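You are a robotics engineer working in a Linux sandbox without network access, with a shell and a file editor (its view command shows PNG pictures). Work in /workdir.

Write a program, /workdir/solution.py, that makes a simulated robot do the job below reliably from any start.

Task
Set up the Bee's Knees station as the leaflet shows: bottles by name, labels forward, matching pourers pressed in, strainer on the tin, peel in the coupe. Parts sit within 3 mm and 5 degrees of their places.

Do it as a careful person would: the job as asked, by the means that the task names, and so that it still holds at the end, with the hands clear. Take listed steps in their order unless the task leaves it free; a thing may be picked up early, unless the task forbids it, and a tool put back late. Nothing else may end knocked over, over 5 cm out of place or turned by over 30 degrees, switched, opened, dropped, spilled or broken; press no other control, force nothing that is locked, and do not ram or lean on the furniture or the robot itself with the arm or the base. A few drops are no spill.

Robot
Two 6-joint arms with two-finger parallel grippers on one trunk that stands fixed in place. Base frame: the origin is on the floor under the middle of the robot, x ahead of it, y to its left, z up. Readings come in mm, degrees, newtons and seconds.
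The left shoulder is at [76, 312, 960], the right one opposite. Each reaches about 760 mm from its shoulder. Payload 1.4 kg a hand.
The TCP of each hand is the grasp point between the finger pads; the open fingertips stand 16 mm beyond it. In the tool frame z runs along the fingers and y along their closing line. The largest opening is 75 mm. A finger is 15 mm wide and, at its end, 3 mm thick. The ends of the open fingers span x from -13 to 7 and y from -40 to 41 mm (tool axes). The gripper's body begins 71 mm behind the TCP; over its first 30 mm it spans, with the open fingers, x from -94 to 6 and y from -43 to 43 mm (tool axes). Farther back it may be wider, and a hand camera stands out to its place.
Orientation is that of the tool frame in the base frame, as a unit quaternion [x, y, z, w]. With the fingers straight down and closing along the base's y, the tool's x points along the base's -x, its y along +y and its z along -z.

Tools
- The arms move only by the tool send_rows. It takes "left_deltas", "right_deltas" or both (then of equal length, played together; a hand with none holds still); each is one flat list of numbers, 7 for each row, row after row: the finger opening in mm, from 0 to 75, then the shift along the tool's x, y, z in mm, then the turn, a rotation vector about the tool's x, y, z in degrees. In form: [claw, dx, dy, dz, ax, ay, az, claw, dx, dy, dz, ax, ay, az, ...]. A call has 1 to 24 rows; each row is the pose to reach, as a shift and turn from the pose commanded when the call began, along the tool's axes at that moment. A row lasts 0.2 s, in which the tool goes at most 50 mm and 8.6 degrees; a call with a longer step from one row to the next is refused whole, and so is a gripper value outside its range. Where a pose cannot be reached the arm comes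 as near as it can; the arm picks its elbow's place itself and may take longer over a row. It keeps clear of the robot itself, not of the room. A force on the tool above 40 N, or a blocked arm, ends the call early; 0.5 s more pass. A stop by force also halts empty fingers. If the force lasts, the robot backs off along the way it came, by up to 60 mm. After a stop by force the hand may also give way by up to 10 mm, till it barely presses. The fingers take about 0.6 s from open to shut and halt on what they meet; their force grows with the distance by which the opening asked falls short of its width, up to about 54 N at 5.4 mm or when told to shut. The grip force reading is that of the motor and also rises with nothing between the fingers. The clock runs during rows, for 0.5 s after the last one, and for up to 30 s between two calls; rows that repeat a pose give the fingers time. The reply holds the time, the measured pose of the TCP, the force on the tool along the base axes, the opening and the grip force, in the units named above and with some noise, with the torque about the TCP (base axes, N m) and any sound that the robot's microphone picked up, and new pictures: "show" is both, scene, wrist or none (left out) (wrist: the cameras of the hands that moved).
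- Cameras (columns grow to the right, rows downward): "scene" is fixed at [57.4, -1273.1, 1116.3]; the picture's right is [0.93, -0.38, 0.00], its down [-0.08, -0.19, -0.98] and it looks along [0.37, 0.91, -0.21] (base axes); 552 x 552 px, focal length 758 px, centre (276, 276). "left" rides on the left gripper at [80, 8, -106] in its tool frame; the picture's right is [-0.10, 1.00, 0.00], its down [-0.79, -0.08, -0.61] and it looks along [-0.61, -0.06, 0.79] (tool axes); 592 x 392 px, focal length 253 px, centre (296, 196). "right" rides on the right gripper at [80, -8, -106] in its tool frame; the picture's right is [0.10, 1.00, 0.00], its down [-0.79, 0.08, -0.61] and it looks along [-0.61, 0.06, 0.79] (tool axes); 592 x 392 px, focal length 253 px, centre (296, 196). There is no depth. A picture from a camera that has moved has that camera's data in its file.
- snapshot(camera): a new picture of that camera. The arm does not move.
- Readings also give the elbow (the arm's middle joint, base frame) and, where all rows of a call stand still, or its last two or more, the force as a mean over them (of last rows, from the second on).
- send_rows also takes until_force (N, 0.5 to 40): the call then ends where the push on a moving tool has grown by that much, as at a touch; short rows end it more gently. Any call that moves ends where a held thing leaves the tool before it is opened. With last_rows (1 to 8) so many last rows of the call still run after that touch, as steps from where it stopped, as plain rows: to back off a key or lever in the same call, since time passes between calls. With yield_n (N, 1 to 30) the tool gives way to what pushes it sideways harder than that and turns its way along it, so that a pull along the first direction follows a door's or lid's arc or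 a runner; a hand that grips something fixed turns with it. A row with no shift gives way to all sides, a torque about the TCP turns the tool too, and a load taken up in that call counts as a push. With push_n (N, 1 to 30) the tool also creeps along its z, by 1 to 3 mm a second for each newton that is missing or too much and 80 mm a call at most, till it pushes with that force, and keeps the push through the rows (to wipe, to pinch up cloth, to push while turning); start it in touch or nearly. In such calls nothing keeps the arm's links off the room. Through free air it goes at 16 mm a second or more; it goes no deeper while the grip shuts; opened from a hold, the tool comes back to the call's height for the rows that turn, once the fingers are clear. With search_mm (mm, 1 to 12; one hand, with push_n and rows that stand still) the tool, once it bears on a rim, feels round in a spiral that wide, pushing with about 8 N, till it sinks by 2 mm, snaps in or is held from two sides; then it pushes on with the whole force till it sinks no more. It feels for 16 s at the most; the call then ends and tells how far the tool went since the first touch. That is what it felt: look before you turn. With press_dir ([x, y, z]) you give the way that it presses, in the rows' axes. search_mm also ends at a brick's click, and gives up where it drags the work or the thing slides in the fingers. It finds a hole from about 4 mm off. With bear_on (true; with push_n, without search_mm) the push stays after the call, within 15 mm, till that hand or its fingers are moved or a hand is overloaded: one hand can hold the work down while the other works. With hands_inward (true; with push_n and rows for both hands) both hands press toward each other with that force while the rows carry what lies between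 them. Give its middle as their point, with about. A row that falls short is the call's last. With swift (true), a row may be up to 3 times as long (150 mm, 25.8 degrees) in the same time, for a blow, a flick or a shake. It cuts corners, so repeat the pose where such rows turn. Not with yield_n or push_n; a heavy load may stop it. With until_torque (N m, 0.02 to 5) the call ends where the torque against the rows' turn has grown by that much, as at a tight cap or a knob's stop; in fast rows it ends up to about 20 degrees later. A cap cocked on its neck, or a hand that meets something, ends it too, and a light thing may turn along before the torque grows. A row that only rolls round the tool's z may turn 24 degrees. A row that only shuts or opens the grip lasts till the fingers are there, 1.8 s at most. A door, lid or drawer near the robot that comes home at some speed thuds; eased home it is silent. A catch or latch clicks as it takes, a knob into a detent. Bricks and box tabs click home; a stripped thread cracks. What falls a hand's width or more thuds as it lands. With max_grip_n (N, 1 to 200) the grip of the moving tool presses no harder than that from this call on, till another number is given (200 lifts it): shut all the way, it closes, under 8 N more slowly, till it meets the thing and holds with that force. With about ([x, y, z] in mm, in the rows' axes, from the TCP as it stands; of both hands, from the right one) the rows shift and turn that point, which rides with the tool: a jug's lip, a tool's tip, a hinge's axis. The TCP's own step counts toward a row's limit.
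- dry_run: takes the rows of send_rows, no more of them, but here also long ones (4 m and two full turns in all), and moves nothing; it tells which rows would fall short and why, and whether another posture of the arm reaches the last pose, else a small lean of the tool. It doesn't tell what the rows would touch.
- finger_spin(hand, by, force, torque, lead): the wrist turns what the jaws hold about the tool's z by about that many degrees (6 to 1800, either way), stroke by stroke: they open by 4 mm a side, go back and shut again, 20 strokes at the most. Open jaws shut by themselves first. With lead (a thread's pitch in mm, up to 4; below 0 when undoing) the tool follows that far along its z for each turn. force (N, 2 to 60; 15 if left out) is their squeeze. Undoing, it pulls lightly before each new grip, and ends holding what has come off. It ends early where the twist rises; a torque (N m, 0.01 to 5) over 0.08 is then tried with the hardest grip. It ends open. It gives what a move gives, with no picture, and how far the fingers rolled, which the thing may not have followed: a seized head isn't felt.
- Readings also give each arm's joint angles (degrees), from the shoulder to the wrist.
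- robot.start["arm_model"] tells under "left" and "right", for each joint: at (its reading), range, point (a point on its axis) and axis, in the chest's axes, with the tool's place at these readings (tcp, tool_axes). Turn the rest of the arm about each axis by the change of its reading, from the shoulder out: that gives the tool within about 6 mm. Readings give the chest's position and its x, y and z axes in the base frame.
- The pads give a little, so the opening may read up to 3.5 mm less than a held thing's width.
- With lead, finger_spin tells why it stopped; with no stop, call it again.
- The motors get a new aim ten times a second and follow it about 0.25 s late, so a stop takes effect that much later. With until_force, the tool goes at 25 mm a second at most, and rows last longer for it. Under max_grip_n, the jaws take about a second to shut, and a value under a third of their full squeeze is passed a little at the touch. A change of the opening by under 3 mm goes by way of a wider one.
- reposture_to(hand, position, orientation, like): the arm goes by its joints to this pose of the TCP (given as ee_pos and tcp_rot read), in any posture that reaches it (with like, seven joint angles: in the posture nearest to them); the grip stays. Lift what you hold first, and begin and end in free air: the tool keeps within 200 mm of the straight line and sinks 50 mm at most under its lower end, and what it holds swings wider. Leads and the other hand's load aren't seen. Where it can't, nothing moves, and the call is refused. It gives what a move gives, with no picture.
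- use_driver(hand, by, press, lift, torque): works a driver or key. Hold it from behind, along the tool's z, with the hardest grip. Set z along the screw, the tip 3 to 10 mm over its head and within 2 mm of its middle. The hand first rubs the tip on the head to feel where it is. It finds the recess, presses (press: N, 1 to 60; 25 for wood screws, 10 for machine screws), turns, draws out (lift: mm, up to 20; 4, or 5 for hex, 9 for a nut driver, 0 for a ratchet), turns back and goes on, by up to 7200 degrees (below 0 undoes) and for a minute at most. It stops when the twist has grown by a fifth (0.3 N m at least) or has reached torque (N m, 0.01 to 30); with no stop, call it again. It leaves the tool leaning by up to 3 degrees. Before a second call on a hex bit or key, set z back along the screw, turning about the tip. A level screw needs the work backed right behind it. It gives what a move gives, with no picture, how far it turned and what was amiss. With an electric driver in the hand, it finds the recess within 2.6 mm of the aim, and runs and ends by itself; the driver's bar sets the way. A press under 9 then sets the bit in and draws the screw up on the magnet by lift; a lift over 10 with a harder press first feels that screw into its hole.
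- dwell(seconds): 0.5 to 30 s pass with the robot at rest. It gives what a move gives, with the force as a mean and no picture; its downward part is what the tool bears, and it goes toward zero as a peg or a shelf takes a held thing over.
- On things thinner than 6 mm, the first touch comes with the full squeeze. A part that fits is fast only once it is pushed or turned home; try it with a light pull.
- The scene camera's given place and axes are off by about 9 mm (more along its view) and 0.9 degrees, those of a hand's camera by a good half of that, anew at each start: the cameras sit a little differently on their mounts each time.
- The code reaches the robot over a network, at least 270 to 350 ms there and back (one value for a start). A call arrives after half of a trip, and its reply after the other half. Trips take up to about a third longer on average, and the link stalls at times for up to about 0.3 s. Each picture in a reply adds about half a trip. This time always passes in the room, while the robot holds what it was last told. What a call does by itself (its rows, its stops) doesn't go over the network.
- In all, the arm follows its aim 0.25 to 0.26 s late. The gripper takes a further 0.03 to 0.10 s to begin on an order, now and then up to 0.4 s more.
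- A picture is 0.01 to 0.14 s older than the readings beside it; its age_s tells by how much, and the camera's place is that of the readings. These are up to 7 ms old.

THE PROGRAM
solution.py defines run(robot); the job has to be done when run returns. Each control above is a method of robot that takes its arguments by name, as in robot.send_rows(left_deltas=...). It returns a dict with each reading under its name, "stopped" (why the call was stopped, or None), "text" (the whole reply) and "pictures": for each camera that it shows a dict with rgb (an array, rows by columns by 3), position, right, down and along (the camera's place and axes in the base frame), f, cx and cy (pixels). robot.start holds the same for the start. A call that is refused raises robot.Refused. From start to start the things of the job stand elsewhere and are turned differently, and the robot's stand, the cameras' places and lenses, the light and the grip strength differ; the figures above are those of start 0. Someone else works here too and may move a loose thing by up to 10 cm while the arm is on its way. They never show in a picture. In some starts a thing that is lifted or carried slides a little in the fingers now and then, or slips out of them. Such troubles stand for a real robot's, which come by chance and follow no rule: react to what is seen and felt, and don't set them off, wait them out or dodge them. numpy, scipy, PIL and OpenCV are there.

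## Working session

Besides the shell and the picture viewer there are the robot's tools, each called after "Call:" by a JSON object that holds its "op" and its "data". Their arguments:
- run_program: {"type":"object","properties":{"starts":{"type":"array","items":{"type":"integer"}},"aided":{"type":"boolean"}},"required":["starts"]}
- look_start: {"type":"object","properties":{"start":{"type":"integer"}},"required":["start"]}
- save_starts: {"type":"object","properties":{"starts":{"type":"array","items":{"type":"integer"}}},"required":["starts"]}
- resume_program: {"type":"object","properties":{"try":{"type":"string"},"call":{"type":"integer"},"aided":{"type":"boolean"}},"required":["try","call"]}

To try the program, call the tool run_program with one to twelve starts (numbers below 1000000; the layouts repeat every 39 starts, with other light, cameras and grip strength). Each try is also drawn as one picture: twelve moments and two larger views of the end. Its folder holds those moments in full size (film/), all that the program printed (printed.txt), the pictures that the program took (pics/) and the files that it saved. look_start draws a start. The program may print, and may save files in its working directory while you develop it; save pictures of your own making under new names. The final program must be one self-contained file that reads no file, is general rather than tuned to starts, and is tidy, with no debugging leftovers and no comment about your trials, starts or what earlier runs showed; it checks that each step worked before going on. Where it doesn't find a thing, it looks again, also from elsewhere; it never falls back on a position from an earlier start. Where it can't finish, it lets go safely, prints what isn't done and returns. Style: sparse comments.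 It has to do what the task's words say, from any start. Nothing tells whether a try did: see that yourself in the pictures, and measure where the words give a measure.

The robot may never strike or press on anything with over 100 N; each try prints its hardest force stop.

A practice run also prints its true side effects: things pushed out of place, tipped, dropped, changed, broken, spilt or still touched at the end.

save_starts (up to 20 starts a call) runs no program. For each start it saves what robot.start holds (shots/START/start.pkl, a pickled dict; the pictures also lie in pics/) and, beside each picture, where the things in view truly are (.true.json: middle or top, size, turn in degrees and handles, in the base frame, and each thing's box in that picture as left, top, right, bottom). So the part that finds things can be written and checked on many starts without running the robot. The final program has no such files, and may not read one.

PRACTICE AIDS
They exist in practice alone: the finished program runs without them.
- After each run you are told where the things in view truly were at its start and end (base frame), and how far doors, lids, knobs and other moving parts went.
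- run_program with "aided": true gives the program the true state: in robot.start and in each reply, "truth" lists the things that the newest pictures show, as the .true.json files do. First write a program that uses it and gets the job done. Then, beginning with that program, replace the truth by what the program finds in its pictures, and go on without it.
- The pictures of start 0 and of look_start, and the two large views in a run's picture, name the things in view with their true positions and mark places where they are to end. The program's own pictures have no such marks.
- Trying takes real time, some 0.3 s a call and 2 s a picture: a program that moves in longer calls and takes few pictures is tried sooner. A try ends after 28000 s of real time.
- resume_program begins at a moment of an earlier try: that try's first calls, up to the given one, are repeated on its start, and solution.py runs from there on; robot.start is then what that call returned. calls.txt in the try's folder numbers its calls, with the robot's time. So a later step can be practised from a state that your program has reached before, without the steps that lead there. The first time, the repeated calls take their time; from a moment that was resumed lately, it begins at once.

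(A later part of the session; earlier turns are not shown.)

```bash
cd /workdir && cat src/arm.py src/body.py
```

```text
from body import *
# ---------------------------------------------------------------- driving an arm

Shot = namedtuple("Shot", "hand q play load mount width spheres picture")


def to_chart(q):
    """Joint angles with the wrist's replaced by heading, bank and tilt: lines in these keep a load upright."""
    wrist = np.stack([q[..., 1:4].sum(-1) - 180, q[..., 4], q[..., 5]], -1)
    return np.concatenate([q[..., :3], Rot.from_euler("YXZ", wrist, True).as_euler("ZXY", True)], -1)


def from_chart(u):
    q = np.concatenate([u[..., :3], Rot.from_euler("ZXY", u[..., 3:], True).as_euler("YXZ", True)], -1)
    q[..., 3] += 180 - q[..., 1] - q[..., 2]
    return q


class Arm:
    """Poses given to and taken from an arm are true ones; joint angles are as the motors read them."""
    STIFFNESS = np.array([80.0, 70.0, 95.0, 10.0, 10.0, 10.0]) * RAD
    MOST_LAG = np.array([1.0, 1.4, 1.2, 2.2, 1.2, 1.2])

    def __init__(self, robot, hand, calibration):
        self.robot, self.hand, self.calibration = robot, hand, calibration
        self.command = self.reading(robot.start)
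        self.given_mount = inv(self.command) @ camera_pose(robot.start["pictures"][hand])
        self.q = ik(hand, self.command)[0]
        self.width, self.claw = robot.start[hand + "_grip_width"], 75.0
        self.lag, self.play, self.adrift, self.sounds = np.zeros(6), 0.0, False, ""
        self.held, self.hold, self.load = None, None, 0.0
        self.near, self.grasp, self.source = None, None, None
        self.target = self.tool()

    def reading(self, reply):
        return pose(reply[self.hand + "_ee_pos"], Rot.from_quat(reply[self.hand + "_tcp_rot"]).as_matrix())

    def read(self, reply):
        q = ik(self.hand, self.reading(reply))[0]
        self.play = np.clip(self.play + (q[0] - self.q[0]) / 0.11, -1, 1)
        self.sounds += reply.get("heard", "")
        self.q, self.width = q, reply[self.hand + "_grip_width"]
        self.carry()

    def carry(self):
        if self.held:
            self.held.pose = self.tool() @ self.hold

    def tool(self, q=None):
        return self.calibration.tool(self.hand, self.q if q is None else q, self.play, self.load)

    def mount(self):
        return self.given_mount @ self.calibration.mount(self.hand)

    def solve(self, T, passes=3):
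        q, room = ik(self.hand, T)
        for _ in range(passes):
            q, room = ik(self.hand, links(self.hand, q)[-1] @ inv(self.tool(q)) @ T)
        return q, room

    def spheres(self):
        return np.column_stack(arm_spheres(self.hand, self.q, self.tool(), self.width))

    def give(self, q, point, force):
        """How far the joints must be told to go beyond q for a point of the tool to push with a force."""
        p = (links(self.hand, q + 0.01 * np.eye(7, 6, -1))[-1] @ np.append(point, 1.0))[:, :3]
        return (p[1:] - p[0]) @ force * 0.1 / RAD / self.STIFFNESS

    def braced(self, q):
        """The joint angles to ask for, so that the arm stands at q under its load."""
        return q + self.give(q, apply(self.hold, self.held.shape.middle), 9.81 * self.load * UP) if self.held else q

    def send(self, path, wanted=None, **options):
        poses = links(self.hand, np.array(path))[-1]
        steps = inv(self.command) @ poses
        rows = np.c_[np.full(len(steps), self.claw), steps[:, :3, 3], logrot(steps[:, :3, :3])]
        try:
            reply = self.robot.send_rows(**{self.hand + "_deltas": rows.ravel().tolist()}, **options)
        except self.robot.Refused as refusal:
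            raise Trouble(f"a move was refused: {refusal}") from None
        self.read(reply)
        self.command = poses[-1]
        fault = reply["stopped"] or next((key for key in reply if "out of reach" in key), None)
        thing = self.held
        if thing and self.width < 0.4 * self.grasp.width:
            self.held, self.load = None, 0.0
        elif wanted is not None and norm(offset(links(self.hand, wanted)[-1], self.reading(reply))[:3]) > 15 + 30 * self.load:
            fault = fault or "it is off its way"
        if fault:
            self.command, self.target, self.lag, self.adrift = self.reading(reply), self.tool(), np.zeros(6), True
        if thing is not self.held:
            raise Slip(f"the {thing.name} slipped out of the fingers")
        if fault:
            raise Trouble(f"the {self.hand} arm stopped: {fault}")

    def travel(self, nodes):
        """Goes through free air, from node to node of a route."""
        if self.adrift:
            try:
                self.read(self.robot.reposture_to(hand=self.hand, position=self.command[:3, 3].tolist(),
                                                  orientation=Rot.from_matrix(self.command[:3, :3]).as_quat().tolist()))
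                self.adrift = False
            except self.robot.Refused:
                pass
        shift, turn = (24.0, 6.0) if self.held else (38.0, 7.5)
        for a, b in zip(nodes, nodes[1:]):
            poses = links(self.hand, from_chart(np.linspace(a, b, 31)))[-1]
            steps = offset(poses[:-1], poses[1:])
            done = np.r_[0, np.maximum(norm(steps[:, :3]) / shift, norm(steps[:, 3:]) / turn).cumsum()]
            ends = np.linspace(0, done[-1], int(done[-1] / 20) + 2)
            for begin, end in zip(ends, ends[1:]):
                rows = np.arange(int(end - begin) + 4) + 1
                speed = np.minimum(np.minimum(rows, rows[::-1]) / 4, 1)
                share = np.interp(begin + (end - begin) * speed.cumsum() / speed.sum(), done, np.linspace(0, 1, 31))
                path = from_chart(a + np.outer(share, b - a))
                self.send([self.braced(q) for q in path], path[-1])
        self.lag, self.target = np.zeros(6), self.tool(from_chart(nodes[-1]))

    def step(self, T, learn=(1, 1, 1, 1, 1, 1), point=(0, 0, 0), push=0.0):
        """Goes straight to T and learns how the soft joints lag; returns how far a point of the tool is from its aim."""
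        (begin, end), room = self.solve(np.array([self.target, T]))
        if room[1] < -1:
            raise Trouble(f"the {self.hand} arm cannot reach")
        first, last = ik(self.hand, self.command)[0], self.braced(end) + self.lag + self.give(end, point, -push * UP)
        way = offset(self.command, links(self.hand, last)[-1])
        rows = int(max(norm(way[:3]) / 10, norm(way[3:]) / 3)) + 1
        share = np.arange(1, rows + 1)[:, None] / rows
        straight = self.solve(nudge(self.target, share * offset(self.target, T)))[0]
        self.send(straight + (1 - share) * (first - begin) + share * (last - end))
        self.target, tool = T, self.tool()
        miss = offset(tool @ pose(point), T @ pose(point))
        wanted = self.solve(nudge(tool @ pose(point), miss * learn) @ inv(pose(point)))[0]
        self.lag = np.clip(self.lag + 0.55 * (wanted - self.q), -self.MOST_LAG, self.MOST_LAG)
        note("   step", T[:3, 3], "miss", miss, "lag", self.lag, "push", push, FORCE.get(self.hand))
        return miss

    def height_over(self, place):
        return (self.held.pose - place)[2, 3]

    def move_held(self, T, learn, push):
        return self.step(T @ inv(self.hold), learn, self.hold[:3, 3], push)

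    def glide(self, T, within=0.7, point=(0, 0, 0)):
        for _ in range(7):
            miss = self.step(T, point=point)
            if norm(miss * (1, 1, 0.5, 0.7, 0.7, 0.4)) < within:
                return
        if norm(miss[:3]) > within + 3:
            raise Trouble(f"the {self.hand} hand is held up")

    def set_claw(self, opening, **options):
        self.claw = opening
        self.send([ik(self.hand, self.command)[0]] * 3, **options)

    def snapshot(self, other):
        reply = self.robot.dwell(seconds=0.5)
        self.read(reply)
        picture = self.robot.snapshot(camera=self.hand)["pictures"][self.hand]
        mount = inv(self.reading(reply)) @ camera_pose(picture)
        return Shot(self.hand, self.q, self.play, self.load, mount, self.width, other.spheres(), picture)
from vision import *
# ---------------------------------------------------------------- the robot's own body

FINGER = np.array([(x, r + 0.04 * max(-z, 0), z, r) for z, r, xs in (
    (15, 1.5, (7, 1, -5)), (9, 2, (6.5, -2, -10)), (1, 2.5, (6, -6, -16)), (-9, 3.5, (5, -10, -24)),
    (-21, 5.5, (3, -15, -33)), (-35, 8.5, (1, -21, -43)), (-53, 13, (-3, -27, -51, -75))) for x in xs])
PALM = np.array([(x, y, -85, 23) for x in (-15, -44, -73) for y in (-25, 25)]
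                + [(x, y, -68, 13) for x in (-6, -82) for y in (-58, -30, 0, 30, 58)]
                + [(-44, 0, z, 32) for z in (-115, -145, -175)]
                + [(x, 0, -123, 11) for x in (5, 30, 55)] + [(90, y, -119, 19) for y in (-8, 8)], float)
LIMBS = ((4, np.array([(x, 0, 0, 38) for x in (-25, 25)], float)),
         (3, np.array([(0, 0, 0, 42), (35, 0, -35, 36), (50, 0, -74, 42)], float)),
         (2, np.array([(x, 0, min(x, 60), 45) for x in (0, 50, 100, 150, 200)], float)),
         (1, np.array([(0, 0, z, 52) for z in (50, 100, 150, 200)], float)),
         (0, np.array([(5, 0, z, 62) for z in (-60, 0)], float)))
FINGER_HULL = np.array([(7, 0, 17), (7, 2, 17), (-7, 0, 16), (-7, 2.5, 16), (9, 22, -47), (9, 24, -66), (9, 3, -62),
                        (-20, 0, 1), (-90, 2, -53), (-90, 25, -53)], float)
PALM_HULL = np.stack(grid((-94, 7), (-76, 76), (-58, -101)), 1)
GRIPPER = np.vstack([np.stack([FINGER, FINGER * (1, -1, 1, 1)], 1).reshape(-1, 4), PALM])
PARTING = np.outer([0.5, -0.5] * len(FINGER) + [0] * len(PALM), (0, 1, 0))
TIPS, FINGERS = 2 * 12, 2 * len(FINGER)


def arm_spheres(hand, q, tool, width):
    """Centres and radii of spheres that make up an arm, from the fingertips back."""
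    frames = links(hand, q)
    centres = [apply(tool, GRIPPER[:, :3] + np.multiply.outer(width, PARTING))] + [apply(frames[k], s[:, :3]) for k, s in LIMBS]
    return np.concatenate(centres, -2), np.concatenate([GRIPPER[:, 3]] + [s[:, 3] for _, s in LIMBS])


def camera_pose(picture):
    U, _, V = np.linalg.svd(np.c_[picture["right"], picture["down"], picture["along"]])
    return pose(picture["position"], U @ V)


class Calibration:
    """A Kalman filter over the errors of both arms and the board's place, fed with sightings of the board.

    An arm's errors are the camera's mount, the joints' zeros, their flex and play, and the pose of its base."""
    MEAN = np.r_[[0] * 6, 0, 0.3, 0, 0.3, 0, 0, 0, 0.04, 0.07, 0.35, 1.3, 0, 0.35, 0.11, 0, 0, -1.5, 0, -1.0, 0]
    SIGMA = np.r_[4, 4, 9, [0.55] * 3, 0.6, 0.6, 0.8, 2, 1.8, 2.8, 0.001, 0.03, 0.06, 0.15, 0.4, 0.001,
                  0.4, 0.04, 8, 4, 4, 0.3, 0.4, 0.2]
    SCATTER = np.array([0.05, 0.03, 0.03, 0.06, 0.06, 0.06])
    BOARD = np.array([50.0, 50.0, 10.0])

    def __init__(self):
        n = len(self.MEAN)
        self.part = {"left": slice(0, n), "right": slice(n, 2 * n)}
        self.x = np.r_[self.MEAN, self.MEAN, 0, 0, 0]
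        self.forget()

    def forget(self):
        self.P = spread(*self.SIGMA, *self.SIGMA, *self.BOARD)

    def move_board(self, T):
        self.x[-3:] = *T[:2, 3], yaw_of(T)
        self.P[-3:, -3:] += spread(*self.BOARD)

    def anchor(self):
        """Ties the frame to the board as it stands, so that places already found stay valid."""
        self.P = self.P - self.P[:, -3:] @ np.linalg.solve(self.P[-3:, -3:] + spread(0, 0, 0), self.P[-3:])

    def board(self, x=None):
        x = self.x if x is None else x
        return pose(x[..., -3:] * (1, 1, 0) + UP * TABLE, rot("z", x[..., -1]))

    def tool(self, hand, q, play=0.0, load=0.0, x=None):
        x = (self.x if x is None else x)[..., self.part[hand]]
        torque = gravity_torque(hand, q, load)
        q = q + x[..., 6:12] + x[..., 12:18] * torque
        q[..., 3] += x[..., 18] * np.tanh(torque[..., 3] / 0.05)
        q[..., 0] -= x[..., 19] * play
        base = pose(shoulder(hand))
        return nudge(base, x[..., 20:]) @ inv(base) @ links(hand, q)[-1]

    def mount(self, hand, x=None):
        x = (self.x if x is None else x)[..., self.part[hand]]
        return pose(x[..., :3], rotvec(x[..., 3:6]))

    def camera(self, shot):
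        """The camera's pose, how the seen board depends on the errors, and the covariances of both."""
        hand, q, play, load, mount = shot[:5]
        n = len(self.x)
        x = self.x + 0.01 * np.eye(n + 1, n, -1)
        C = self.tool(hand, q, play, load, x) @ mount @ self.mount(hand, x)
        H = offset(self.board(), C[0] @ inv(C[1:]) @ self.board(x[1:])).T * 100
        loose = self.SCATTER * (1 + 5 * load)
        loose[3] += (0.1 + abs(self.x[self.part[hand]][18])) * np.exp(-(gravity_torque(hand, q, load)[3] / 0.15) ** 2)
        joints = H[:, self.part[hand]][:, 6:12] * loose
        return C[0], H, H @ self.P @ H.T + joints @ joints.T + spread(0.15, 0.15, 0.15, 0.03, 0.03, 0.03)

    def learn(self, H, S, seen, cov):
        gain = self.P @ H.T @ np.linalg.inv(S)
        self.x = self.x + gain @ offset(self.board(), seen)
        self.P = self.P - gain @ (S - cov) @ gain.T
        self.P = (self.P + self.P.T) / 2
```

```bash
cd /workdir && cat src/vision.py src/watch.py
```

```text
from shapes import *
# ---------------------------------------------------------------- fitting shapes to pictures


def lever(d):
    """Carries a nudge over to a point that lies d away."""
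    L = np.eye(6)
    L[:3, 3:] = np.cross(np.eye(3), d).T * RAD
    return L


def sample(image, uv):
    uv = np.clip(uv, -9999, 9999).astype(np.float32)
    return cv2.remap(image, uv[..., 0], uv[..., 1], cv2.INTER_LINEAR, borderMode=cv2.BORDER_REPLICATE)


class Thing:
    def __init__(self, name, shape, T=None):
        self.name, self.shape, self.pose = name, shape, T
        self.doubt, self.shunned, self.fast = 0.0, [], False

    def middle(self):
        return apply(self.pose, self.shape.middle)

    def gap(self, points, within):
        """Distance of points from the thing; exact only where it is less than within."""
        p = apply(inv(self.pose), points)
        gap = box_gap(p, self.shape.middle, self.shape.half)
        near = gap < within
        if near.any():
            gap[near] = np.maximum(gap[near], self.shape.gap(p[near]))
        return gap

    def hides(self, points, eye):
        back = inv(self.pose)
        p = apply(back, points)
        ray = apply(back, eye) - p
        length = norm(ray)
        ray = ray / length[:, None] + 1e-9
        ends = (np.array(self.shape.bounds)[:, None] - p) / ray
        first, last = np.maximum(ends.min(0).max(1), 3.0), np.minimum(ends.max(0).min(1), length)
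        hit = last > first
        if hit.any():
            t = np.linspace(first[hit], last[hit], 24)
            gap = self.shape.gap(p[hit] + t[..., None] * ray[hit])
            hit[hit] = (gap < np.minimum(t[1] - t[0], 2.0) / 2).any(0)
        return hit


def in_sight(points, eye, spheres, things):
    ray, centres = points - eye, spheres[:, :3] - eye
    length, ray = norm(ray)[:, None], unit(ray)

    def passes(centres, radii):
        along = ray @ centres.T
        t = np.clip(along, 0, length)
        return (centres ** 2).sum(1) - 2 * t * along + t * t > radii ** 2

    seen = passes(centres, spheres[:, 3] + 2.5).all(1)
    for thing in things:
        near = seen & ~passes(thing.middle()[None] - eye, norm(thing.shape.half))[:, 0]
        if near.any():
            seen[near] = ~thing.hides(points[near], eye)
    return seen


class View:
    """A picture, the camera's pose and its covariance, and the parts of the robot that block the sight."""

    def __init__(self, picture, T, cov, own, spheres):
        self.rgb, self.pose, self.cov, self.spheres = picture["rgb"], T, cov, spheres
        self.f, self.centre = picture["f"], np.array([picture["cx"], picture["cy"]]) - 0.5
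        self.open = np.zeros(self.rgb.shape[:2], np.uint8)
        self.open[3:-3, 3:-3] = 1
        for corners in own:
            cv2.fillConvexPoly(self.open, cv2.convexHull(np.int32(self.pixels(corners) + 0.5)), 0)
        self.open = cv2.erode(self.open, np.ones((5, 5), np.uint8))
        self.image = cv2.GaussianBlur(self.rgb.astype(np.float32), (0, 0), 0.6)

    def pixels(self, local):
        return local[..., :2] / np.maximum(local[..., 2:], 1e-3) * self.f + self.centre

    def project(self, points):
        return self.pixels(apply(inv(self.pose), points))

    def shows(self, points, things=()):
        seen = sample(self.open, self.project(points)[None])[0] > 0
        if seen.any():
            seen[seen] = in_sight(points[seen], self.pose[:3, 3], self.spheres, things)
        return seen

    def colours(self, points):
        return sample(self.image, self.project(points)[None])[0]

    def from_above(self, image, corner, step, size, z):
        """An image of this view laid on a level plane, with rows along x and columns along y."""
        K = np.array([[self.f, 0, self.centre[0]], [0, self.f, self.centre[1]], [0, 0, 1]])
        H = K @ inv(self.pose)[:3] @ [[0, step, corner[0]], [step, 0, corner[1]], [0, 0, z], [0, 0, 1]]
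        return cv2.warpPerspective(image, H, (size[1], size[0]), flags=cv2.INTER_LINEAR | cv2.WARP_INVERSE_MAP)


class Trace:
    """How much a picture looks like an edge, at half-pixel steps across each edge point of a shape."""

    def __init__(self, view, shape, T, cov, things, reach=None):
        self.view = view
        rows = shape.edges(apply(inv(T), view.pose[:3, 3]))
        rows = rows[view.shows(apply(T, rows[:, :3]), things)]
        P, m, contrast = apply(T, rows[:, :3]), rows[:, 3:6] @ T[:3, :3].T, rows[:, 6:9]
        self.rows, self.weight = rows, rows[:, 9]
        if not len(rows):
            return
        local, n = apply(inv(view.pose), P), (m @ view.pose[:3, :3])[:, :2]
        self.J = np.c_[m, np.cross(P - T[:3, 3], m) * RAD] * (view.f / local[:, 2] / norm(n))[:, None]
        L, depth = lever(T[:3, 3] - view.pose[:3, 3]), np.r_[P.mean(0) - view.pose[:3, 3], 0, 0, 0] * shape.size_error
        self.cov = L @ view.cov @ L.T + np.outer(depth, depth)
        sigma = np.sqrt(((self.J @ (cov + self.cov)) * self.J).sum(1))
        self.reach = reach or int(min(2.5 * np.percentile(sigma, 90) + 5, 60))
        self.steps = np.arange(-self.reach, self.reach + 0.1, 0.5)
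        self.uv, self.n = view.pixels(local), unit(n)
        wide = np.arange(-self.reach - 0.5, self.reach + 0.6, 0.5)
        at, side = self.uv[:, None] + wide[:, None] * self.n[:, None], self.n[:, None, ::-1] * (1.4, -1.4)
        before, middle, after = (sample(view.image, at + k * side) for k in (-1, 0, 1))
        colour = (before + middle + after) / 3
        change, skew = colour[:, 2:] - colour[:, :-2], norm(after - before)[:, 1:-1] / 4.8
        signed = np.maximum((change * unit(contrast)[:, None]).sum(2), 0)
        self.strength = np.where(contrast.any(1)[:, None], signed, norm(change)) / 1.73
        floor = 2.0 + 0.02 * colour[:, 1:-1].mean(2)
        self.edge = self.strength ** 2 / (self.strength ** 2 + floor ** 2 + 6 * skew ** 2)

    def agreement(self, nudges, blur):
        """Evidence for each nudge of the shape, over what the clutter round it gives."""
        near = ndimage.gaussian_filter1d(ndimage.maximum_filter1d(self.edge, 2 * int(blur) + 1), 1.5 * blur)
        near = near - 0.7 * ndimage.uniform_filter1d(near, 2 * int(5 * blur + 6) + 1)
        near[:, [0, -1]] = 0
        index = np.clip(2 * (nudges @ self.J.T + self.reach) + 0.5, 0, len(self.steps) - 1).astype(int)
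        return near[np.arange(len(near)), index] @ self.weight

    def match(self, x, sigma):
        """The edges nearest to the nudged shape, and how far each is trusted."""
        a, b, c = self.strength[:, :-2], self.strength[:, 1:-1], self.strength[:, 2:]
        at = self.steps[1:-1] + np.clip(0.25 * (a - c) / np.minimum(a - 2 * b + c, -1e-6), -0.25, 0.25)
        trust = ((b >= a) & (b > c)) * self.edge[:, 1:-1] / (1 + ((at - (self.J @ x)[:, None]) / sigma) ** 2 / 3) ** 2
        best = np.arange(len(at)), (trust * np.sqrt(b)).argmax(1)
        return at[best], trust[best] * self.weight


class Fit:
    """The pose of a shape that suits some views best, near a guess with a covariance."""

    def __init__(self, shape, guess, cov, views, things=(), rounds=3):
        self.pose, self.cov, self.seen, self.quality, self.evidence = guess, cov, 0.0, 0.0, 0.0
        root = np.linalg.cholesky(cov)
        for scale in (1.0, 0.3, 0.0)[:rounds]:
            traces = [Trace(view, shape, self.pose, cov * scale ** 2, things) for view in views]
            self.traces = [t for t in traces if len(t.weight) > 5]
            if not self.traces:
                self.seen = self.quality = self.evidence = 0.0
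                return
            mean = offset(self.pose, guess)
            x = self.search(mean, root, scale) if scale else np.zeros(6)
            self.pose = nudge(self.pose, self.polish(x, mean, np.linalg.inv(cov)))

    def search(self, mean, root, scale):
        J = np.vstack([t.J for t in self.traces]) @ root
        power, axes = np.linalg.eigh(J.T @ J / len(J))
        pixels, basis = np.sqrt(np.maximum(power, 1e-9)), root @ axes
        gain = min(1.0, 150 / sum(t.weight.sum() for t in self.traces))
        slack = [np.sqrt(((t.J @ t.cov) * t.J).sum(1).mean()) for t in self.traces]
        centre, best = np.linalg.solve(basis, mean), np.zeros((1, 6))
        blur, width = 0.6, np.full(6, scale)
        while np.prod(np.maximum(1.5 * scale * pixels / blur, 1)) > 1200:
            blur *= 1.2
        while True:
            z = best[RNG.integers(len(best), size=1200)] + RNG.normal(size=(1200, 6)) * width
            z = np.vstack([best, z])
            score = sum(t.agreement(z @ basis.T, max(blur, 0.7 * s)) for t, s in zip(self.traces, slack))
            best = z[np.argsort(0.5 * ((z - centre) ** 2).sum(1) - gain * score)[:20]]
            if blur < 0.55:
                return basis @ best[0]
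            width, blur = np.minimum(width * 0.8, blur / pixels), max(blur * 0.65, 0.5)

    def polish(self, x, mean, prior):
        own = np.zeros((len(self.traces), 6))
        for sigma in (1.3, 1.0, 0.8, 0.6, 0.5, 0.5):
            parts, found = [], 0.0
            for t, e in zip(self.traces, own):
                at, trust = t.match(x + e, sigma)
                found, t.trust = found + trust.sum(), trust
                trust = trust / sigma ** 2 / max(1.0, trust.sum() / 60)
                H = t.J.T @ (trust[:, None] * t.J)
                fade = np.linalg.inv(np.eye(6) + H @ t.cov)
                parts.append((fade @ H, fade @ t.J.T @ (trust * at)))
            self.cov = np.linalg.inv(prior + sum(H for H, _ in parts))
            x = self.cov @ (prior @ mean + sum(b for _, b in parts))
            own = [t.cov @ (b - H @ x) for t, (H, b) in zip(self.traces, parts)]
        self.cov = (self.cov + self.cov.T) / 2
        self.seen = sum(t.weight.sum() for t in self.traces)
        self.quality = found / self.seen
        self.evidence = sum(t.agreement(x + e, 0.6) for t, e in zip(self.traces, own))
        return x

    def completeness(self):
        """The share of edges that was found in the worse half, upper or lower, of the shape."""
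        if not self.traces:
            return 0.0
        z, weight, trust = np.vstack([np.c_[t.rows[:, 2], t.weight, t.trust] for t in self.traces]).T
        return min(trust[half].sum() / weight[half].sum() for half in np.array_split(np.argsort(z), 2))
from scene import *
# ---------------------------------------------------------------- looking


class Watch(Scene):
    """Takes pictures with the hand cameras and places them by the board."""

    def __init__(self, robot, things):
        self.calibration = Calibration()
        super().__init__([Arm(robot, hand, self.calibration) for hand in SIDE], things)
        self.board = self.things["board"]

    def go(self, arm, choices):
        """Takes an arm to the first of some postures that it can get to."""
        for _ in range(4):
            try:
                return arm.travel(self.route(arm, choices[0]))
            except Slip:
                raise
            except Trouble as trouble:
                note("  barred", trouble, choices[0])
                choices = [q for q in choices if np.abs(q - choices[0]).max() > 25] or choices
        raise Trouble(f"the {arm.hand} arm has no free way")

    def park(self, arm):
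        q = np.array([50 * SIDE[arm.hand], -12, 88, 75, 0, 0])
        if np.abs(arm.q - q).max() > 3:
            self.go(arm, [q])

    def develop(self, arm, shot):
        """Makes a view of a picture, and gives with it the terms of the calibration."""
        T, H, S = self.calibration.camera(shot)
        finger = FINGER_HULL + (0, shot.width / 2, 0)
        own = [apply(inv(arm.mount()), hull) for hull in (finger, finger * (1, -1, 1), PALM_HULL)]
        return View(shot.picture, T, np.zeros((6, 6)), own, shot.spheres), H, S

    def on_board(self, thing):
        return (np.abs(apply(inv(self.board.pose), thing.pose[:3, 3])) < self.board.shape.half)[:2].all()

    def follow_board(self):
        for thing in self.known(self.board, *(arm.held for arm in self.arms)):
            if self.on_board(thing):
                thing.pose = self.calibration.board() @ inv(self.board.pose) @ thing.pose
        self.board.pose = self.calibration.board()

    def register(self, arm, shot):
        """Places a picture by the board, where that is in it, and learns the arm's errors from it."""
        view, H, S = self.develop(arm, shot)
        fit = Fit(self.board.shape, self.board.pose, S, [view], self.known(self.board))
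        miss = offset(self.board.pose, fit.pose)
        view.on_board = fit.seen > 40 and fit.quality > 0.35 and miss @ np.linalg.solve(S, miss) < 36
        note("  look", arm.hand, "board", fit.seen, fit.quality, np.sqrt(miss @ np.linalg.solve(S, miss)), miss)
        if view.on_board:
            self.calibration.learn(H, S, fit.pose, fit.cov)
            self.follow_board()
            view.pose, S = self.board.pose @ inv(fit.pose) @ view.pose, fit.cov
        L = lever(view.pose[:3, 3] - self.board.pose[:3, 3])
        view.cov = L @ S @ L.T
        self.audit(view)
        return view

    def audit(self, view):
        """Casts doubt on the things that a view does not show where they should be."""
        shifts = RNG.normal(size=(150, 6)) * (2, 2, 1.5, 0, 0, 0)
        for thing in self.known(self.things["leaflet"], *(arm.held for arm in self.arms)):
            skin, others = apply(thing.pose, thing.shape.skin()[::2]), self.known(thing)
            if norm(thing.middle() - view.pose[:3, 3]) > 420 or view.shows(skin, others).mean() < 0.6:
                continue
            trace = Trace(view, thing.shape, thing.pose, spread(2, 2, 2, 0, 0, 0), others)
            if len(trace.weight) > 20:
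                score = trace.agreement(shifts, 1.0).max() / trace.weight.sum()
                thing.doubt = max(thing.doubt + (0.2 - score) / 0.08, min(thing.doubt, 0.0))
                note("  doubt", thing.name, score, thing.doubt) if score < 0.2 else 0
                if thing.doubt > 1 and not self.on_board(thing):
                    self.keep_off(thing)

    def pin(self, view, thing):
        """Corrects the place of a view by a thing in it."""
        L = lever(thing.pose[:3, 3] - view.pose[:3, 3])
        S, view.cov = L @ view.cov @ L.T + spread(0.5, 0.5, 0.5, 0.1, 0.1, 0.1), np.zeros((6, 6))
        fit = Fit(thing.shape, thing.pose, S, [view], self.known(thing))
        note("  pin", thing.name, fit.seen, fit.quality, offset(thing.pose, fit.pose))
        if fit.quality > 0.2:
            view.pose, S = thing.pose @ inv(fit.pose) @ view.pose, fit.cov
        L = lever(view.pose[:3, 3] - thing.pose[:3, 3])
        view.cov = L @ S @ L.T

    def look(self, arm):
        return self.register(arm, arm.snapshot(self.other(arm)))

    def look_at(self, arm, *wish, **details):
        arm.claw = 0.0
        self.go(arm, self.vantage(arm, *wish, **details))
        return arm.snapshot(self.other(arm))

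    def find_board(self, arm):
        guesses = np.column_stack(grid(np.arange(250, 640, 55), np.arange(-275, 280, 55), TABLE))
        guesses = guesses[np.argsort(norm(guesses - (430, 0, TABLE)))]
        for x, y, tilt in ((360, 110, 10), (380, 20, 25), (290, 170, 4)):
            arm.claw = 0.0
            self.go(arm, [arm.solve(pose([x, y * SIDE[arm.hand], 1020], aim(-10 * SIDE[arm.hand], tilt)))[0]])
            shot = arm.snapshot(self.other(arm))
            view = self.develop(arm, shot)[0]
            for guess in pose(guesses, rot("z", -90)):
                fit = Fit(self.board.shape, guess, spread(20, 20, 12, 2.5, 2.5, 7), [view], self.known(self.board))
                if fit.seen > 90 and fit.quality > 0.45:
                    self.calibration.move_board(fit.pose)
                    self.calibration.learn(*self.calibration.camera(shot)[1:], fit.pose, fit.cov + spread(2, 2, 2, 0.3, 0.3, 0.3))
                    self.follow_board()
                    self.front = self.board.pose[0, 3] + 200
                    return
        raise Trouble("the board is not to be seen")

    def find_fingers(self, arm, pictures):
        """Learns the camera's mount from the outline of the shut fingers."""
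        part = self.calibration.part[arm.hand]
        T, H = inv(arm.mount()), np.zeros((6, len(self.calibration.x)))
        H[:, part.start:part.start + 6] = -lever(T[:3, 3])
        S = H @ self.calibration.P @ H.T + spread(0.2, 0.2, 0.2, 0.2, 0.2, 0.2)
        fit = Fit(ShutFingers(), T, S, [View(p, np.eye(4), np.zeros((6, 6)), [], np.zeros((0, 4))) for p in pictures])
        note("  fingers", fit.quality, offset(T, fit.pose))
        if fit.quality > 0.3:
            self.calibration.learn(H, S, nudge(self.calibration.board(), offset(T, fit.pose)), fit.cov)

    def calibrate(self):
        """Looks at the board with each wrist turned in many ways."""
        corners, shots = np.column_stack(grid((-110, 0, 110), (-70, 0, 70), Board.TOP)), {}
        for arm in self.arms:
            self.park(self.other(arm))
            if self.board.pose is None:
                self.find_board(arm)
            shots[arm], postures = [], [arm.q]

            def dislike(toward, q):
                return 2 * np.maximum(0.7 - toward[:, 2], 0) - distance.cdist(q, postures).min(1) / 70

            while len(shots[arm]) < 7:
                if len(postures) > 14:
                    raise Trouble(f"the {arm.hand} arm could not be calibrated")
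                shot = self.look_at(arm, apply(self.board.pose, corners), 260, dislike, [self.board])
                postures.append(arm.q)
                if self.register(arm, shot).on_board:
                    shots[arm].append(shot)
        # A second pass starts from errors that are nearly right, where the filter's linear terms hold.
        self.calibration.forget()
        for arm in self.arms:
            self.find_fingers(arm, [shot.picture for shot in shots[arm]])
            for shot in shots[arm]:
                self.register(arm, shot)
        self.calibration.anchor()
        return [self.register(arm, shot) for arm in self.arms for shot in shots[arm]]

    def scan(self, arm, cells, count):
        """Views that between them show each of some points from several sides."""
        self.park(self.other(arm))
        views, need = [], np.ones(len(cells))
        for _ in range(count):
            used = unit(np.array([view.pose[:3, 3] for view in views] + [(0, 0, 0)]) - need @ cells / need.sum())

            def dislike(toward, q):
                return -3 * np.minimum(toward[:, 2], 0.8) - distance.cdist(toward, used).min(1).clip(0, 0.5)

            views.append(self.register(arm, self.look_at(arm, cells, 230, dislike, worth=4 * need / need.sum())))
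            need[views[-1].shows(cells, self.known()) & (norm(cells - views[-1].pose[:3, 3]) < 500)] *= 0.5
        return views
```

```bash
cd /workdir && cat src/find.py src/geo.py src/dev.py
```

```text
from watch import *
# ---------------------------------------------------------------- finding things

CELL = 2.5


def outline_votes(views, corner, size, z):
    """Edges that the views see in a level plane, as complex numbers of twice their normal's angle."""
    votes, count = 0.0, 2.0
    for view in views:
        image, seen = (view.from_above(a, corner - CELL / 4, CELL / 2, 2 * size, z) for a in (view.image, view.open))
        gx, gy = (cv2.Sobel(image, -1, k, 1 - k, scale=1 / 8) for k in (0, 1))
        xx, yy, xy = (cv2.transform(a * b, np.ones((1, 3))) for a, b in ((gx, gx), (gy, gy), (gx, gy)))
        votes += cv2.resize(np.dstack([xx - yy, 2 * xy]) * (seen / (xx + yy + 50))[..., None], size[::-1])
        count += seen[::2, ::2]
    return cv2.GaussianBlur(votes, (0, 0), 0.6) @ (1, 1j) / np.sqrt(count)


def peaks(score, count):
    tops = np.argwhere((score == ndimage.maximum_filter(score, 9)) & (score > 0))
    return [tuple(top) for top in tops[np.argsort(-score[tuple(tops.T)])[:count]]]


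def outline_guesses(shape, views, corner, size, level):
    P, _, out = shape.outline
    votes = np.fft.fft2(outline_votes(views, corner, size, level + P[0, 2]))
    yaws = np.arange(0, shape.period, 6) if np.ptp(norm(P)) > 1 else [0]
    scores = []
    for yaw in yaws:
        stamp, cells = np.zeros(votes.shape, complex), np.int32(np.round(P @ rot("z", yaw).T / CELL))
        np.add.at(stamp, (cells[:, 0], cells[:, 1]), np.exp(2j * (bearing(out) + yaw) * RAD))
        scores.append(np.fft.ifft2(votes * np.fft.fft2(stamp).conj()).real)
    best = np.argmax(scores, 0)
    return [pose([*corner + CELL * np.array(at), level], rot("z", yaws[best[at]])) for at in peaks(np.max(scores, 0), 40)]


def colour_guesses(shape, views, corner, size, level):
    (wanted, full), blur, zs, score = shape.colour, shape.half[1] / 3, level + np.arange(12, 45, 5), 0.0
    for view in views:
        hue, saturation, value = cv2.split(cv2.cvtColor(view.image / 255, cv2.COLOR_RGB2HSV))
        like = np.exp(-((hue - wanted) * full ** 2 / 4.5) ** 4) * (saturation > 0.62 * full) * (value > 0.12)
        blob = (cv2.GaussianBlur(like, (0, 0), blur) - cv2.blur(like, (int(16 * blur),) * 2) - 0.12) * view.open
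        score += np.dstack([view.from_above(blob, corner, CELL, size, z) for z in zs])
    return [pose(np.r_[corner + (CELL * i, CELL * j), zs[k]] - shape.spot) for i, j, k in peaks(score - 0.2, 40)]


def tint(view, T, patch, ground, things):
    """The colour of a patch against that of another, as log ratios of red to green and of green to blue."""
    logs = []
    for points in (apply(T, patch), apply(T, ground)):
        seen = view.shows(points, things)
        if seen.mean() < 0.6:
            return None
        logs.append(np.log(np.median(view.colours(points[seen]), 0) + 5))
    return np.diff(logs[1] - logs[0])


def tumbled(n):
    """Turns that tip a thing evenly every way, as far as onto its side."""
    k, spin = grid(np.arange(n), np.arange(0, 360, 90))
    return rot("z", k * 137.5) @ rot("y", np.arccos(0.97 - 1.2 * k / n) / RAD) @ rot("z", spin)


class Finder(Watch):
    """Finds the things with the hand cameras and keeps track of them."""
    SURE, DOUBT = 0.31, 0.18

    def best_views(self, thing, T, views, count=4):
        skin, others = apply(T, thing.shape.skin()[::2]), self.known(thing)
        worth = np.array([v.shows(skin, others).mean() ** 2 / norm(v.pose[:3, 3] - skin.mean(0)) for v in views])
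        return [views[i] for i in np.argsort(-worth)[:count] if worth[i] > 0.2 * worth.max()]

    def vacant(self, thing, T):
        core = apply(T, [thing.shape.middle, (0, 0, 6)] if thing.shape.outline else [thing.shape.spot])
        return self.over_table(core).all() and self.gaps(core, 0.0, self.known(thing), TABLE).min() > 2

    def trials(self, thing, guess, views):
        """Fits from a guess, for the ways in which the thing may be turned there."""
        shape, others = thing.shape, self.known(thing)
        if shape.outline:
            turn = 0 if shape.round else 12 if isinstance(shape, Bottle) else 4
            for yaw in (0, 30, 60) if isinstance(shape, Bottle) else (0,):
                yield Fit(shape, guess @ pose(R=rot("z", yaw)), spread(3, 3, 0.7, 0.3, 0.3, turn), views, others)
            return
        spot, shifts = pose(shape.spot), RNG.normal(size=(150, 6)) * (2, 2, 3, 0, 0, 0)
        ways = [(rot("z", np.arange(0, shape.period, 30)), (1.5, 1.5, 15), 2)]
        ways += [(tumbled(70), (12, 12, 12), 6)] if isinstance(shape, Pourer) else []
        for turns, sigmas, count in ways:
            poses = guess @ spot @ pose(R=turns) @ inv(spot)
            traces = ([Trace(view, shape, T, np.zeros((6, 6)), (), 14) for view in views[:3]] for T in poses)
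            scores = [np.max(sum(t.agreement(shifts, 1.5) for t in group if len(t.weight))) for group in traces]
            for T in poses[np.argsort(scores)[::-1][:count]]:
                L = lever(T[:3, 3] - apply(T, shape.spot))
                cov = L @ spread(2.5, 2.5, 4, *sigmas) @ L.T
                fit = Fit(shape, Fit(shape, T, cov, views, others).pose, cov, views, others)
                yield fit
                if fit.quality > 0.42 and fit.completeness() > 0.2:
                    return

    def close_views(self, arm, thing, T):
        """Views of a thing at T from different sides."""
        points, views = apply(T, thing.shape.skin()[::2]), []

        def dislike(toward, q):
            used = unit(np.array([view.pose[:3, 3] for view in views] + [-1e4 * UP]) - points.mean(0))
            return 1.5 * np.maximum((1 - toward[:, 2]) / (1 - thing.shape.steep), 1) - distance.cdist(toward, used).min(1).clip(0, 0.9)

        for _ in range(3):
            views.append(self.register(arm, self.look_at(arm, points, 170, dislike, [thing])))
        return views

    def nearest_arm(self, point):
        arm = self.arms[int(point[1] < 0)]
        self.park(self.other(arm))
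        return arm

    def search(self, thing, views, centre, reach, level=TABLE, count=1):
        """Fits of a thing that stands at a level within reach of a centre. Doubtful ones get a closer look."""
        area = centre[:2] - reach, np.int32(np.multiply(reach, 2 / CELL))
        guesses = (outline_guesses if thing.shape.outline else colour_guesses)(thing.shape, views, *area, level)
        fits = []
        for guess in [T for T in guesses if self.vacant(thing, T)][:count + 4]:
            if len(fits) == count or any(norm(offset(guess, f.pose)[:3]) < 45 for f in fits):
                continue
            for again in (False, True):
                fit = max(self.trials(thing, guess, self.best_views(thing, guess, views)), key=lambda f: f.evidence)
                note("  search", thing.name, fit.pose[:3, 3], yaw_of(fit.pose), lean_of(fit.pose), "q", fit.quality, fit.completeness(), fit.evidence, fit.seen, len(fit.traces))
                if fit.quality > self.SURE and fit.completeness() > self.DOUBT and len(fit.traces) > 2:
                    fits.append(fit)
                    break
                if again or fit.quality + fit.completeness() < 2.2 * self.DOUBT:
                    break
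                views += self.close_views(self.nearest_arm(guess[:3, 3]), thing, fit.pose)
        return fits

    def find_leaflet(self, views):
        leaflet = self.things["leaflet"]
        guesses = self.board.pose @ pose(np.column_stack(grid(np.arange(-120, 121, 60), 230, 0)))
        fits = [Fit(leaflet.shape, T, spread(15, 25, 0.5, 0.2, 0.2, 4), views, [self.board]) for T in guesses]
        fit = max(fits, key=lambda f: f.evidence)
        note("  leaflet", [(round(f.evidence), round(f.quality, 2)) for f in fits])
        if fit.quality < 0.4:
            raise Trouble("the leaflet is not to be seen")
        leaflet.pose = fit.pose

    def read_label(self, thing, views):
        """Weighs which face of a bottle bears its label, and turns the bottle's frame to suit."""
        shape, others = thing.shape, self.known(thing)
        band, paper = (np.column_stack(grid(np.arange(-14, 15, 4), -shape.FACE, z)) for z in ((59, 62, 66, 70), (34, 40, 46, 52)))
        for k, view in itertools.product(range(4), views):
            T = thing.pose @ TURNS[9 * k]
            if unit(apply(inv(T), view.pose[:3, 3]) - band.mean(0))[1] < -0.25:
                seen = tint(view, T, band, paper, others)
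                if seen is not None:
                    shape.faces[k] += np.clip((norm(seen) - norm(seen - shape.ink)) / norm(shape.ink) * 2 + 0.4, -1, 2)
        k = shape.faces.argmax()
        thing.pose, shape.faces = thing.pose @ TURNS[9 * k], np.roll(shape.faces, -k).clip(-3, 4)

    def seek_label(self, arm, thing):
        """Looks at more faces of a bottle till the label is seen or only one face is left for it."""
        for _ in range(4):
            faces = thing.shape.faces
            normals = -(thing.pose @ TURNS[::9])[faces > -1.5, :3, 1]
            note("  faces", faces)
            if faces[0] > 2 or len(normals) < 2:
                return
            shot = self.look_at(arm, apply(thing.pose, ring(26, 52)[0]), 200,
                                lambda toward, q: -6 * (toward @ normals.T).clip(0.2, 0.6).sum(1), [thing])
            self.read_label(thing, [self.register(arm, shot)])

    def name_bottles(self, bottles, fits, views):
        liquid, table = np.vstack([ring(8, z, 8)[0] for z in (10, 25, 40)]), ring(55, 0)[0]
        misfit = np.zeros((len(fits), len(bottles)))
        for row, fit in zip(misfit, fits):
            tints = [t for t in (tint(trace.view, fit.pose, liquid, table, self.known()) for trace in fit.traces) if t is not None]
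            row += [norm(np.mean(tints, 0) - b.shape.liquid) if tints else 0.1 for b in bottles]
        note("  bottles", misfit.round(2).tolist())
        for i, j in zip(*linear_sum_assignment(misfit)):
            bottles[j].pose = fits[i].pose
        for bottle in bottles:
            if bottle.pose is not None:
                self.read_label(bottle, views)

    def find(self, things, views, *where):
        bottles = [t for t in things if isinstance(t.shape, Bottle)]
        for thing in things:
            if thing not in bottles:
                thing.pose = next((fit.pose for fit in self.search(thing, views, *where)), None)
        if bottles:
            for bottle in bottles:
                bottle.shape.faces[:] = 0
            self.name_bottles(bottles, self.search(bottles[0], views, *where, count=len(bottles)), views)

    def missing(self):
        return [thing for thing in self.things.values() if thing.pose is None]

    def survey(self):
        """Looks over the table on both sides of the board till nothing is missing."""
        views, frame = [], self.things["leaflet"].pose
        for _ in range(3):
            for arm in self.arms[::-1]:
                cells = grid(-np.arange(150, 460, 60) * SIDE[arm.hand], np.arange(-360, 61, 60), (10, 150))
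                cells = apply(frame, np.column_stack(cells))
                views = views[-20:] + self.scan(arm, cells[self.gaps(cells, 0.0, self.known(), 0.0) > 15], 7)
            self.find(self.missing(), views, apply(frame, (0, -170, 0)), (320, 600))
            if not self.missing():
                self.floor = TABLE
                return
        raise Trouble(f"the {self.missing()[0].name} is not to be found")

    def refind(self, thing, levels):
        """Looks for a thing round the place where it was, then all over the table."""
        before, centre = thing.pose, thing.middle()
        self.keep_off(thing)
        cells = np.column_stack(grid(*np.arange(-105, 106, 42) + centre[:2, None], TABLE + thing.shape.half[2] * np.array([0.5, 2])))
        views = self.scan(self.nearest_arm(centre), cells[self.gaps(cells, 0.0, self.known(), 0.0) > 0], 6)
        try:
            thing.pose = None
            for level in levels:
                if thing.pose is None:
                    self.find([thing], views, centre, (190, 190), level)
            if thing.pose is None:
                self.survey()
        finally:
            if thing.pose is None:
                thing.pose = before
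        note("  refound", thing.name, offset(before, thing.pose))
"""Sets up the Bee's Knees station in the leaflet's order. Lengths are in mm, angles in degrees."""
import contextlib
import itertools
from collections import namedtuple

import cv2
import numpy as np
from scipy import ndimage
from scipy.optimize import linear_sum_assignment
from scipy.sparse import csgraph
from scipy.spatial import distance
from scipy.spatial.transform import Rotation as Rot

RNG = np.random.default_rng(0)
RAD = np.pi / 180
UP = np.array([0.0, 0.0, 1.0])
DOWN = np.diag([-1.0, 1.0, -1.0])
TABLE = 740.0
from devnote import *


class Trouble(Exception):
    """A step did not work out."""


class Slip(Trouble):
    """A thing has left the fingers."""


# ---------------------------------------------------------------- poses

def rot(axis, deg):
    a = np.asarray(deg, float) * RAD
    i, j, k = {"x": (1, 2, 0), "y": (2, 0, 1), "z": (0, 1, 2)}[axis]
    R = np.zeros(a.shape + (3, 3))
    R[..., i, i] = R[..., j, j] = np.cos(a)
    R[..., j, i], R[..., i, j], R[..., k, k] = np.sin(a), -np.sin(a), 1.0
    return R


def rotvec(v):
    return Rot.from_rotvec(v, degrees=True).as_matrix()


def logrot(R):
    return Rot.from_matrix(R).as_rotvec(degrees=True)


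def pose(p=(0.0, 0.0, 0.0), R=np.eye(3)):
    p = np.asarray(p, float)
    T = np.zeros(np.broadcast_shapes(p.shape[:-1], R.shape[:-2]) + (4, 4))
    T[..., :3, :3], T[..., :3, 3], T[..., 3, 3] = R, p, 1.0
    return T


def inv(T):
    R = np.swapaxes(T[..., :3, :3], -1, -2)
    return pose(-(R @ T[..., :3, 3:])[..., 0], R)


def apply(T, pts):
    pts = np.asarray(pts, float)
    return pts @ np.swapaxes(T[..., :3, :3], -1, -2) + (T[:3, 3] if T.ndim == 2 else T[..., None, :3, 3])


def nudge(T, x):
    """Shifts a pose and turns it about its own origin, both along the base axes."""
    return pose(T[..., :3, 3] + x[..., :3], rotvec(x[..., 3:]) @ T[..., :3, :3])


def offset(A, B):
    """The nudge that leads from A to B."""
    return np.concatenate([B[..., :3, 3] - A[..., :3, 3],
                           logrot(B[..., :3, :3] @ np.swapaxes(A[..., :3, :3], -1, -2))], -1)


def raised(T, dz):
    return pose([0, 0, dz]) @ T


def norm(v):
    return np.sqrt(np.einsum("...i,...i", v, v))


def unit(v):
    return v / np.maximum(norm(v), 1e-9)[..., None]


def wrap(deg, period=360.0):
    return (deg + period / 2) % period - period / 2


def bearing(v):
    return np.arctan2(v[..., 1], v[..., 0]) / RAD


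def yaw_of(T):
    return bearing(T[..., :3, 0])


def lean_of(T):
    return np.arccos(np.clip(T[..., 2, 2], -1, 1)) / RAD


def aim(yaw, tilt=0.0, bank=0.0):
    """Fingers down, then raised by tilt toward the heading yaw and banked to its left."""
    return rot("z", yaw) @ rot("x", bank) @ rot("y", -np.asarray(tilt)) @ DOWN


def grid(*axes):
    return [a.ravel() for a in np.meshgrid(*axes, indexing="ij")]


def spread(*sigmas):
    return np.diag(np.square(sigmas) + 1e-6)


# ---------------------------------------------------------------- kinematics

SIDE = {"left": 1.0, "right": -1.0}
UPPER, FORE, FORE_BEND = 264.0, np.hypot(245.0, 60.0), np.arctan2(60.0, 245.0)
LOW = np.array([-148.0, -88.0, 22.0, -88.0, -88.0, -118.0])
HIGH = np.array([148.0, 118.0, 162.0, 88.0, 88.0, 118.0])
CHAIN = (((0, 0, 0), "z", 0), ((20, 0, 0), "y", 0), ((0, 0, 264), "y", 90),
         ((245, 0, 60), "y", 90), ((0, 0, -74), "x", 0), ((0, 0, -35.3), "z", 0))
FLANGE = pose([-44, 0, -131], DOWN)
MASSES = ((1, 1.5, (0, 0, 132)), (2, 1.0, (122, 0, 50)), (3, 0.45, (20, 0, -50)),
          (4, 0.35, (0, 0, 0)), (5, 0.7, (-10, 0, -30)))


def shoulder(hand):
    return np.array([60.0, 300.0 * SIDE[hand], 960.0])


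def links(hand, q):
    """The frames of the six links and of the tool."""
    T, out = pose(shoulder(hand)), []
    for j, (p, axis, zero) in enumerate(CHAIN):
        T = T @ pose(p, rot(axis, q[..., j] - zero))
        out.append(T)
    return out + [T @ FLANGE]


def ik(hand, T):
    """Joint angles for tool poses, and the room that is left to the joints' ends and to full stretch."""
    R = T[..., :3, :3]
    w = T[..., :3, 3] - 166.3 * R[..., 2] - 44.0 * R[..., 0] - shoulder(hand)
    a = np.arctan2(w[..., 1], w[..., 0])
    M = rot("z", -a / RAD) @ R @ DOWN
    pitch = np.arctan2(M[..., 0, 2], M[..., 2, 2])
    bend = -np.arcsin(np.clip(M[..., 1, 2], -1, 1))
    roll = np.arctan2(M[..., 1, 0], M[..., 1, 1])
    r = np.hypot(w[..., 0], w[..., 1]) + 74.0 * np.sin(pitch) - 20.0
    z = w[..., 2] + 74.0 * np.cos(pitch)
    d = np.hypot(r, z)
    knee = np.arccos(np.clip((d * d - UPPER ** 2 - FORE ** 2) / (2 * UPPER * FORE), -1, 1))
    q2 = np.arctan2(r, z) - np.arctan2(FORE * np.sin(knee), UPPER + FORE * np.cos(knee))
    q3 = knee + FORE_BEND
    q = np.stack([a, q2, q3, pitch + np.pi - q2 - q3, bend, roll], -1) / RAD
    return q, np.minimum(np.minimum(q - LOW, HIGH - q).min(-1), (UPPER + FORE - d) / 2)


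def gravity_torque(hand, q, load):
    frames, torque = links(hand, q), np.zeros(q.shape)
    for k, mass, centre in MASSES + ((6, load, (0, 0, 0)),):
        p = (frames[k] @ np.append(centre, 1.0))[..., :3]
        for j in range(1, min(k, 5) + 1):
            axis, lever = frames[j][..., :3, "xyz".index(CHAIN[j][1])], p - frames[j][..., :3, 3]
            torque[..., j] += 9.81e-3 * mass * (axis[..., 1] * lever[..., 0] - axis[..., 0] * lever[..., 1])
    return torque
# development helpers: logging of views, truth and notes
import pickle,time,os,sys,traceback
import devnote
class Spy:
    def __init__(s,robot):
        s.r=robot;s.start=robot.start;s.Refused=robot.Refused;s.n=0;s.truth={};s.calls=[];s.see(robot.start)
    def see(s,r):
        for t in r.get('truth') or []: s.truth[t['name']]=dict(t,n=s.n)
        for h in ('left','right'): devnote.FORCE[h]=r.get(h+'_wrist_force')
        for p in (r.get('pictures') or {}).values(): p['n']=s.n;p['truth']=dict(s.truth)
    def __getattr__(s,k):
        def f(**kw):
            r=getattr(s.r,k)(**kw);s.n+=1;s.see(r)
            s.calls.append((s.n,k,kw,{a:b for a,b in r.items() if a not in('pictures','text')}))
            odd={a:b for a,b in r.items() if a not in s.start and 'mean force' not in a and 'joints allow' not in a and a not in('text','truth','stopped','taken','stops so far')}
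            if odd or r.get('stopped'): note('  REPLY',s.n,r.get('stopped'),odd)
            return r
        return f
VIEWS=[];JOINTS=[]
def _patch():
    old=Watch.register
    def register(self,arm,shot):
        picture=shot.picture;devnote.OUT[0].write('%d'%picture['n'])
        v=old(self,arm,shot);cv2.imwrite('view%d.png'%picture['n'],v.rgb[:,:,::-1]);v.n=picture['n'];v.hand=arm.hand
        VIEWS[:]=[d for d in VIEWS if d['n']!=v.n]
        VIEWS.append(dict(n=v.n,f=v.f,centre=v.centre,hand=arm.hand,pose=v.pose,cov=v.cov,spheres=v.spheres,open=np.packbits(v.open),shot=tuple(shot[:6]),truth=picture['truth'],on_board=v.on_board,
            est={t.name:t.pose for t in self.known()},held=[a.held and a.held.name for a in self.arms],tools=[a.tool() for a in self.arms],widths=[a.width for a in self.arms]))
        return v
    Watch.register=register
    old_read=Arm.read
    def read(self,reply):
        old_read(self,reply);JOINTS.append([self.robot.n,self.hand,self.q,self.command,self.load])
    Arm.read=read
    old_send=Arm.send
    def send(self,*a,**k):
        try: return old_send(self,*a,**k)
        finally: JOINTS[-1][3]=self.command
    Arm.send=send
    old_bring=Station.bring
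    def bring(self,thing,*a):
        note('CHECKPOINT',checkpoint(self),thing.name)
        if STOP and thing.name==STOP: raise SystemError('stop')
        return old_bring(self,thing,*a)
    Station.bring=bring
    old_init=Scene.__init__
    def init(self,*a): old_init(self,*a);LIVE.append(self)
    Scene.__init__=init
LIVE=[]
def checkpoint(st):
    spy=st.arms[0].robot
    class P(pickle.Pickler):
        def persistent_id(s,o): return 'robot' if o is spy else o.__name__ if isinstance(o,type) and globals().get(o.__name__) is o else None
    P(open('state%d.pkl'%spy.n,'wb')).dump((st,spy.truth));return spy.n
RESUME=STOP=None;Grasp.__new__.__defaults__=(0.,)
def resume(spy):
    run,n=RESUME
    class U(pickle.Unpickler):
        def persistent_load(s,k): return spy if k=='robot' else globals()[k]
    st,spy.truth=U(open(f'/workdir/runs/{run}/state{n}.pkl','rb')).load();spy.n=n;LIVE.append(st)
    for t in st.things.values(): t.shape.skin_points=None
    for a in st.arms:
        for k,v in dict(sounds='',near=None,grasp=None,source=None).items(): a.__dict__.setdefault(k,v)
    for t in st.things.values():
        for k,v in Thing('',None).__dict__.items(): t.__dict__.setdefault(k,v)
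        if isinstance(t.shape,Board): t.shape=Board()
    if 'done' not in st.__dict__:
        todo=st.__dict__.pop('todo');st.hazards={};st.done=[st.things[n] for n in st.ORDER if n not in todo]
        st.seats={st.things[n]:(st.things[st.seats[n][0]],*st.seats[n][1:]) for n in st.ORDER}
        for t in st.done: t.fast='pourer' in t.name
    after_resume(st)
def after_resume(st): st.carry_on();st.withdraw()
_patch()
def run(robot):
    devnote.OUT[0]=open('notes.txt','w');spy=Spy(robot);t0=time.time()
    try: resume(spy) if RESUME else main(spy)
    except Exception:
        note('CRASH',[(f.name,f.lineno) for f in traceback.extract_tb(sys.exc_info()[2])],repr(sys.exc_info()[1]));LIVE and note('END',checkpoint(LIVE[0]));print(traceback.format_exc()[-90:])
    else: LIVE and note('END',checkpoint(LIVE[0]))
    pickle.dump((VIEWS,spy.calls),open('log.pkl','wb'))
    pickle.dump(JOINTS,open('joints.pkl','wb'))
    print('real',round(time.time()-t0),'cpu',round(time.process_time()),'calls',spy.n,'pics',len(VIEWS))
```

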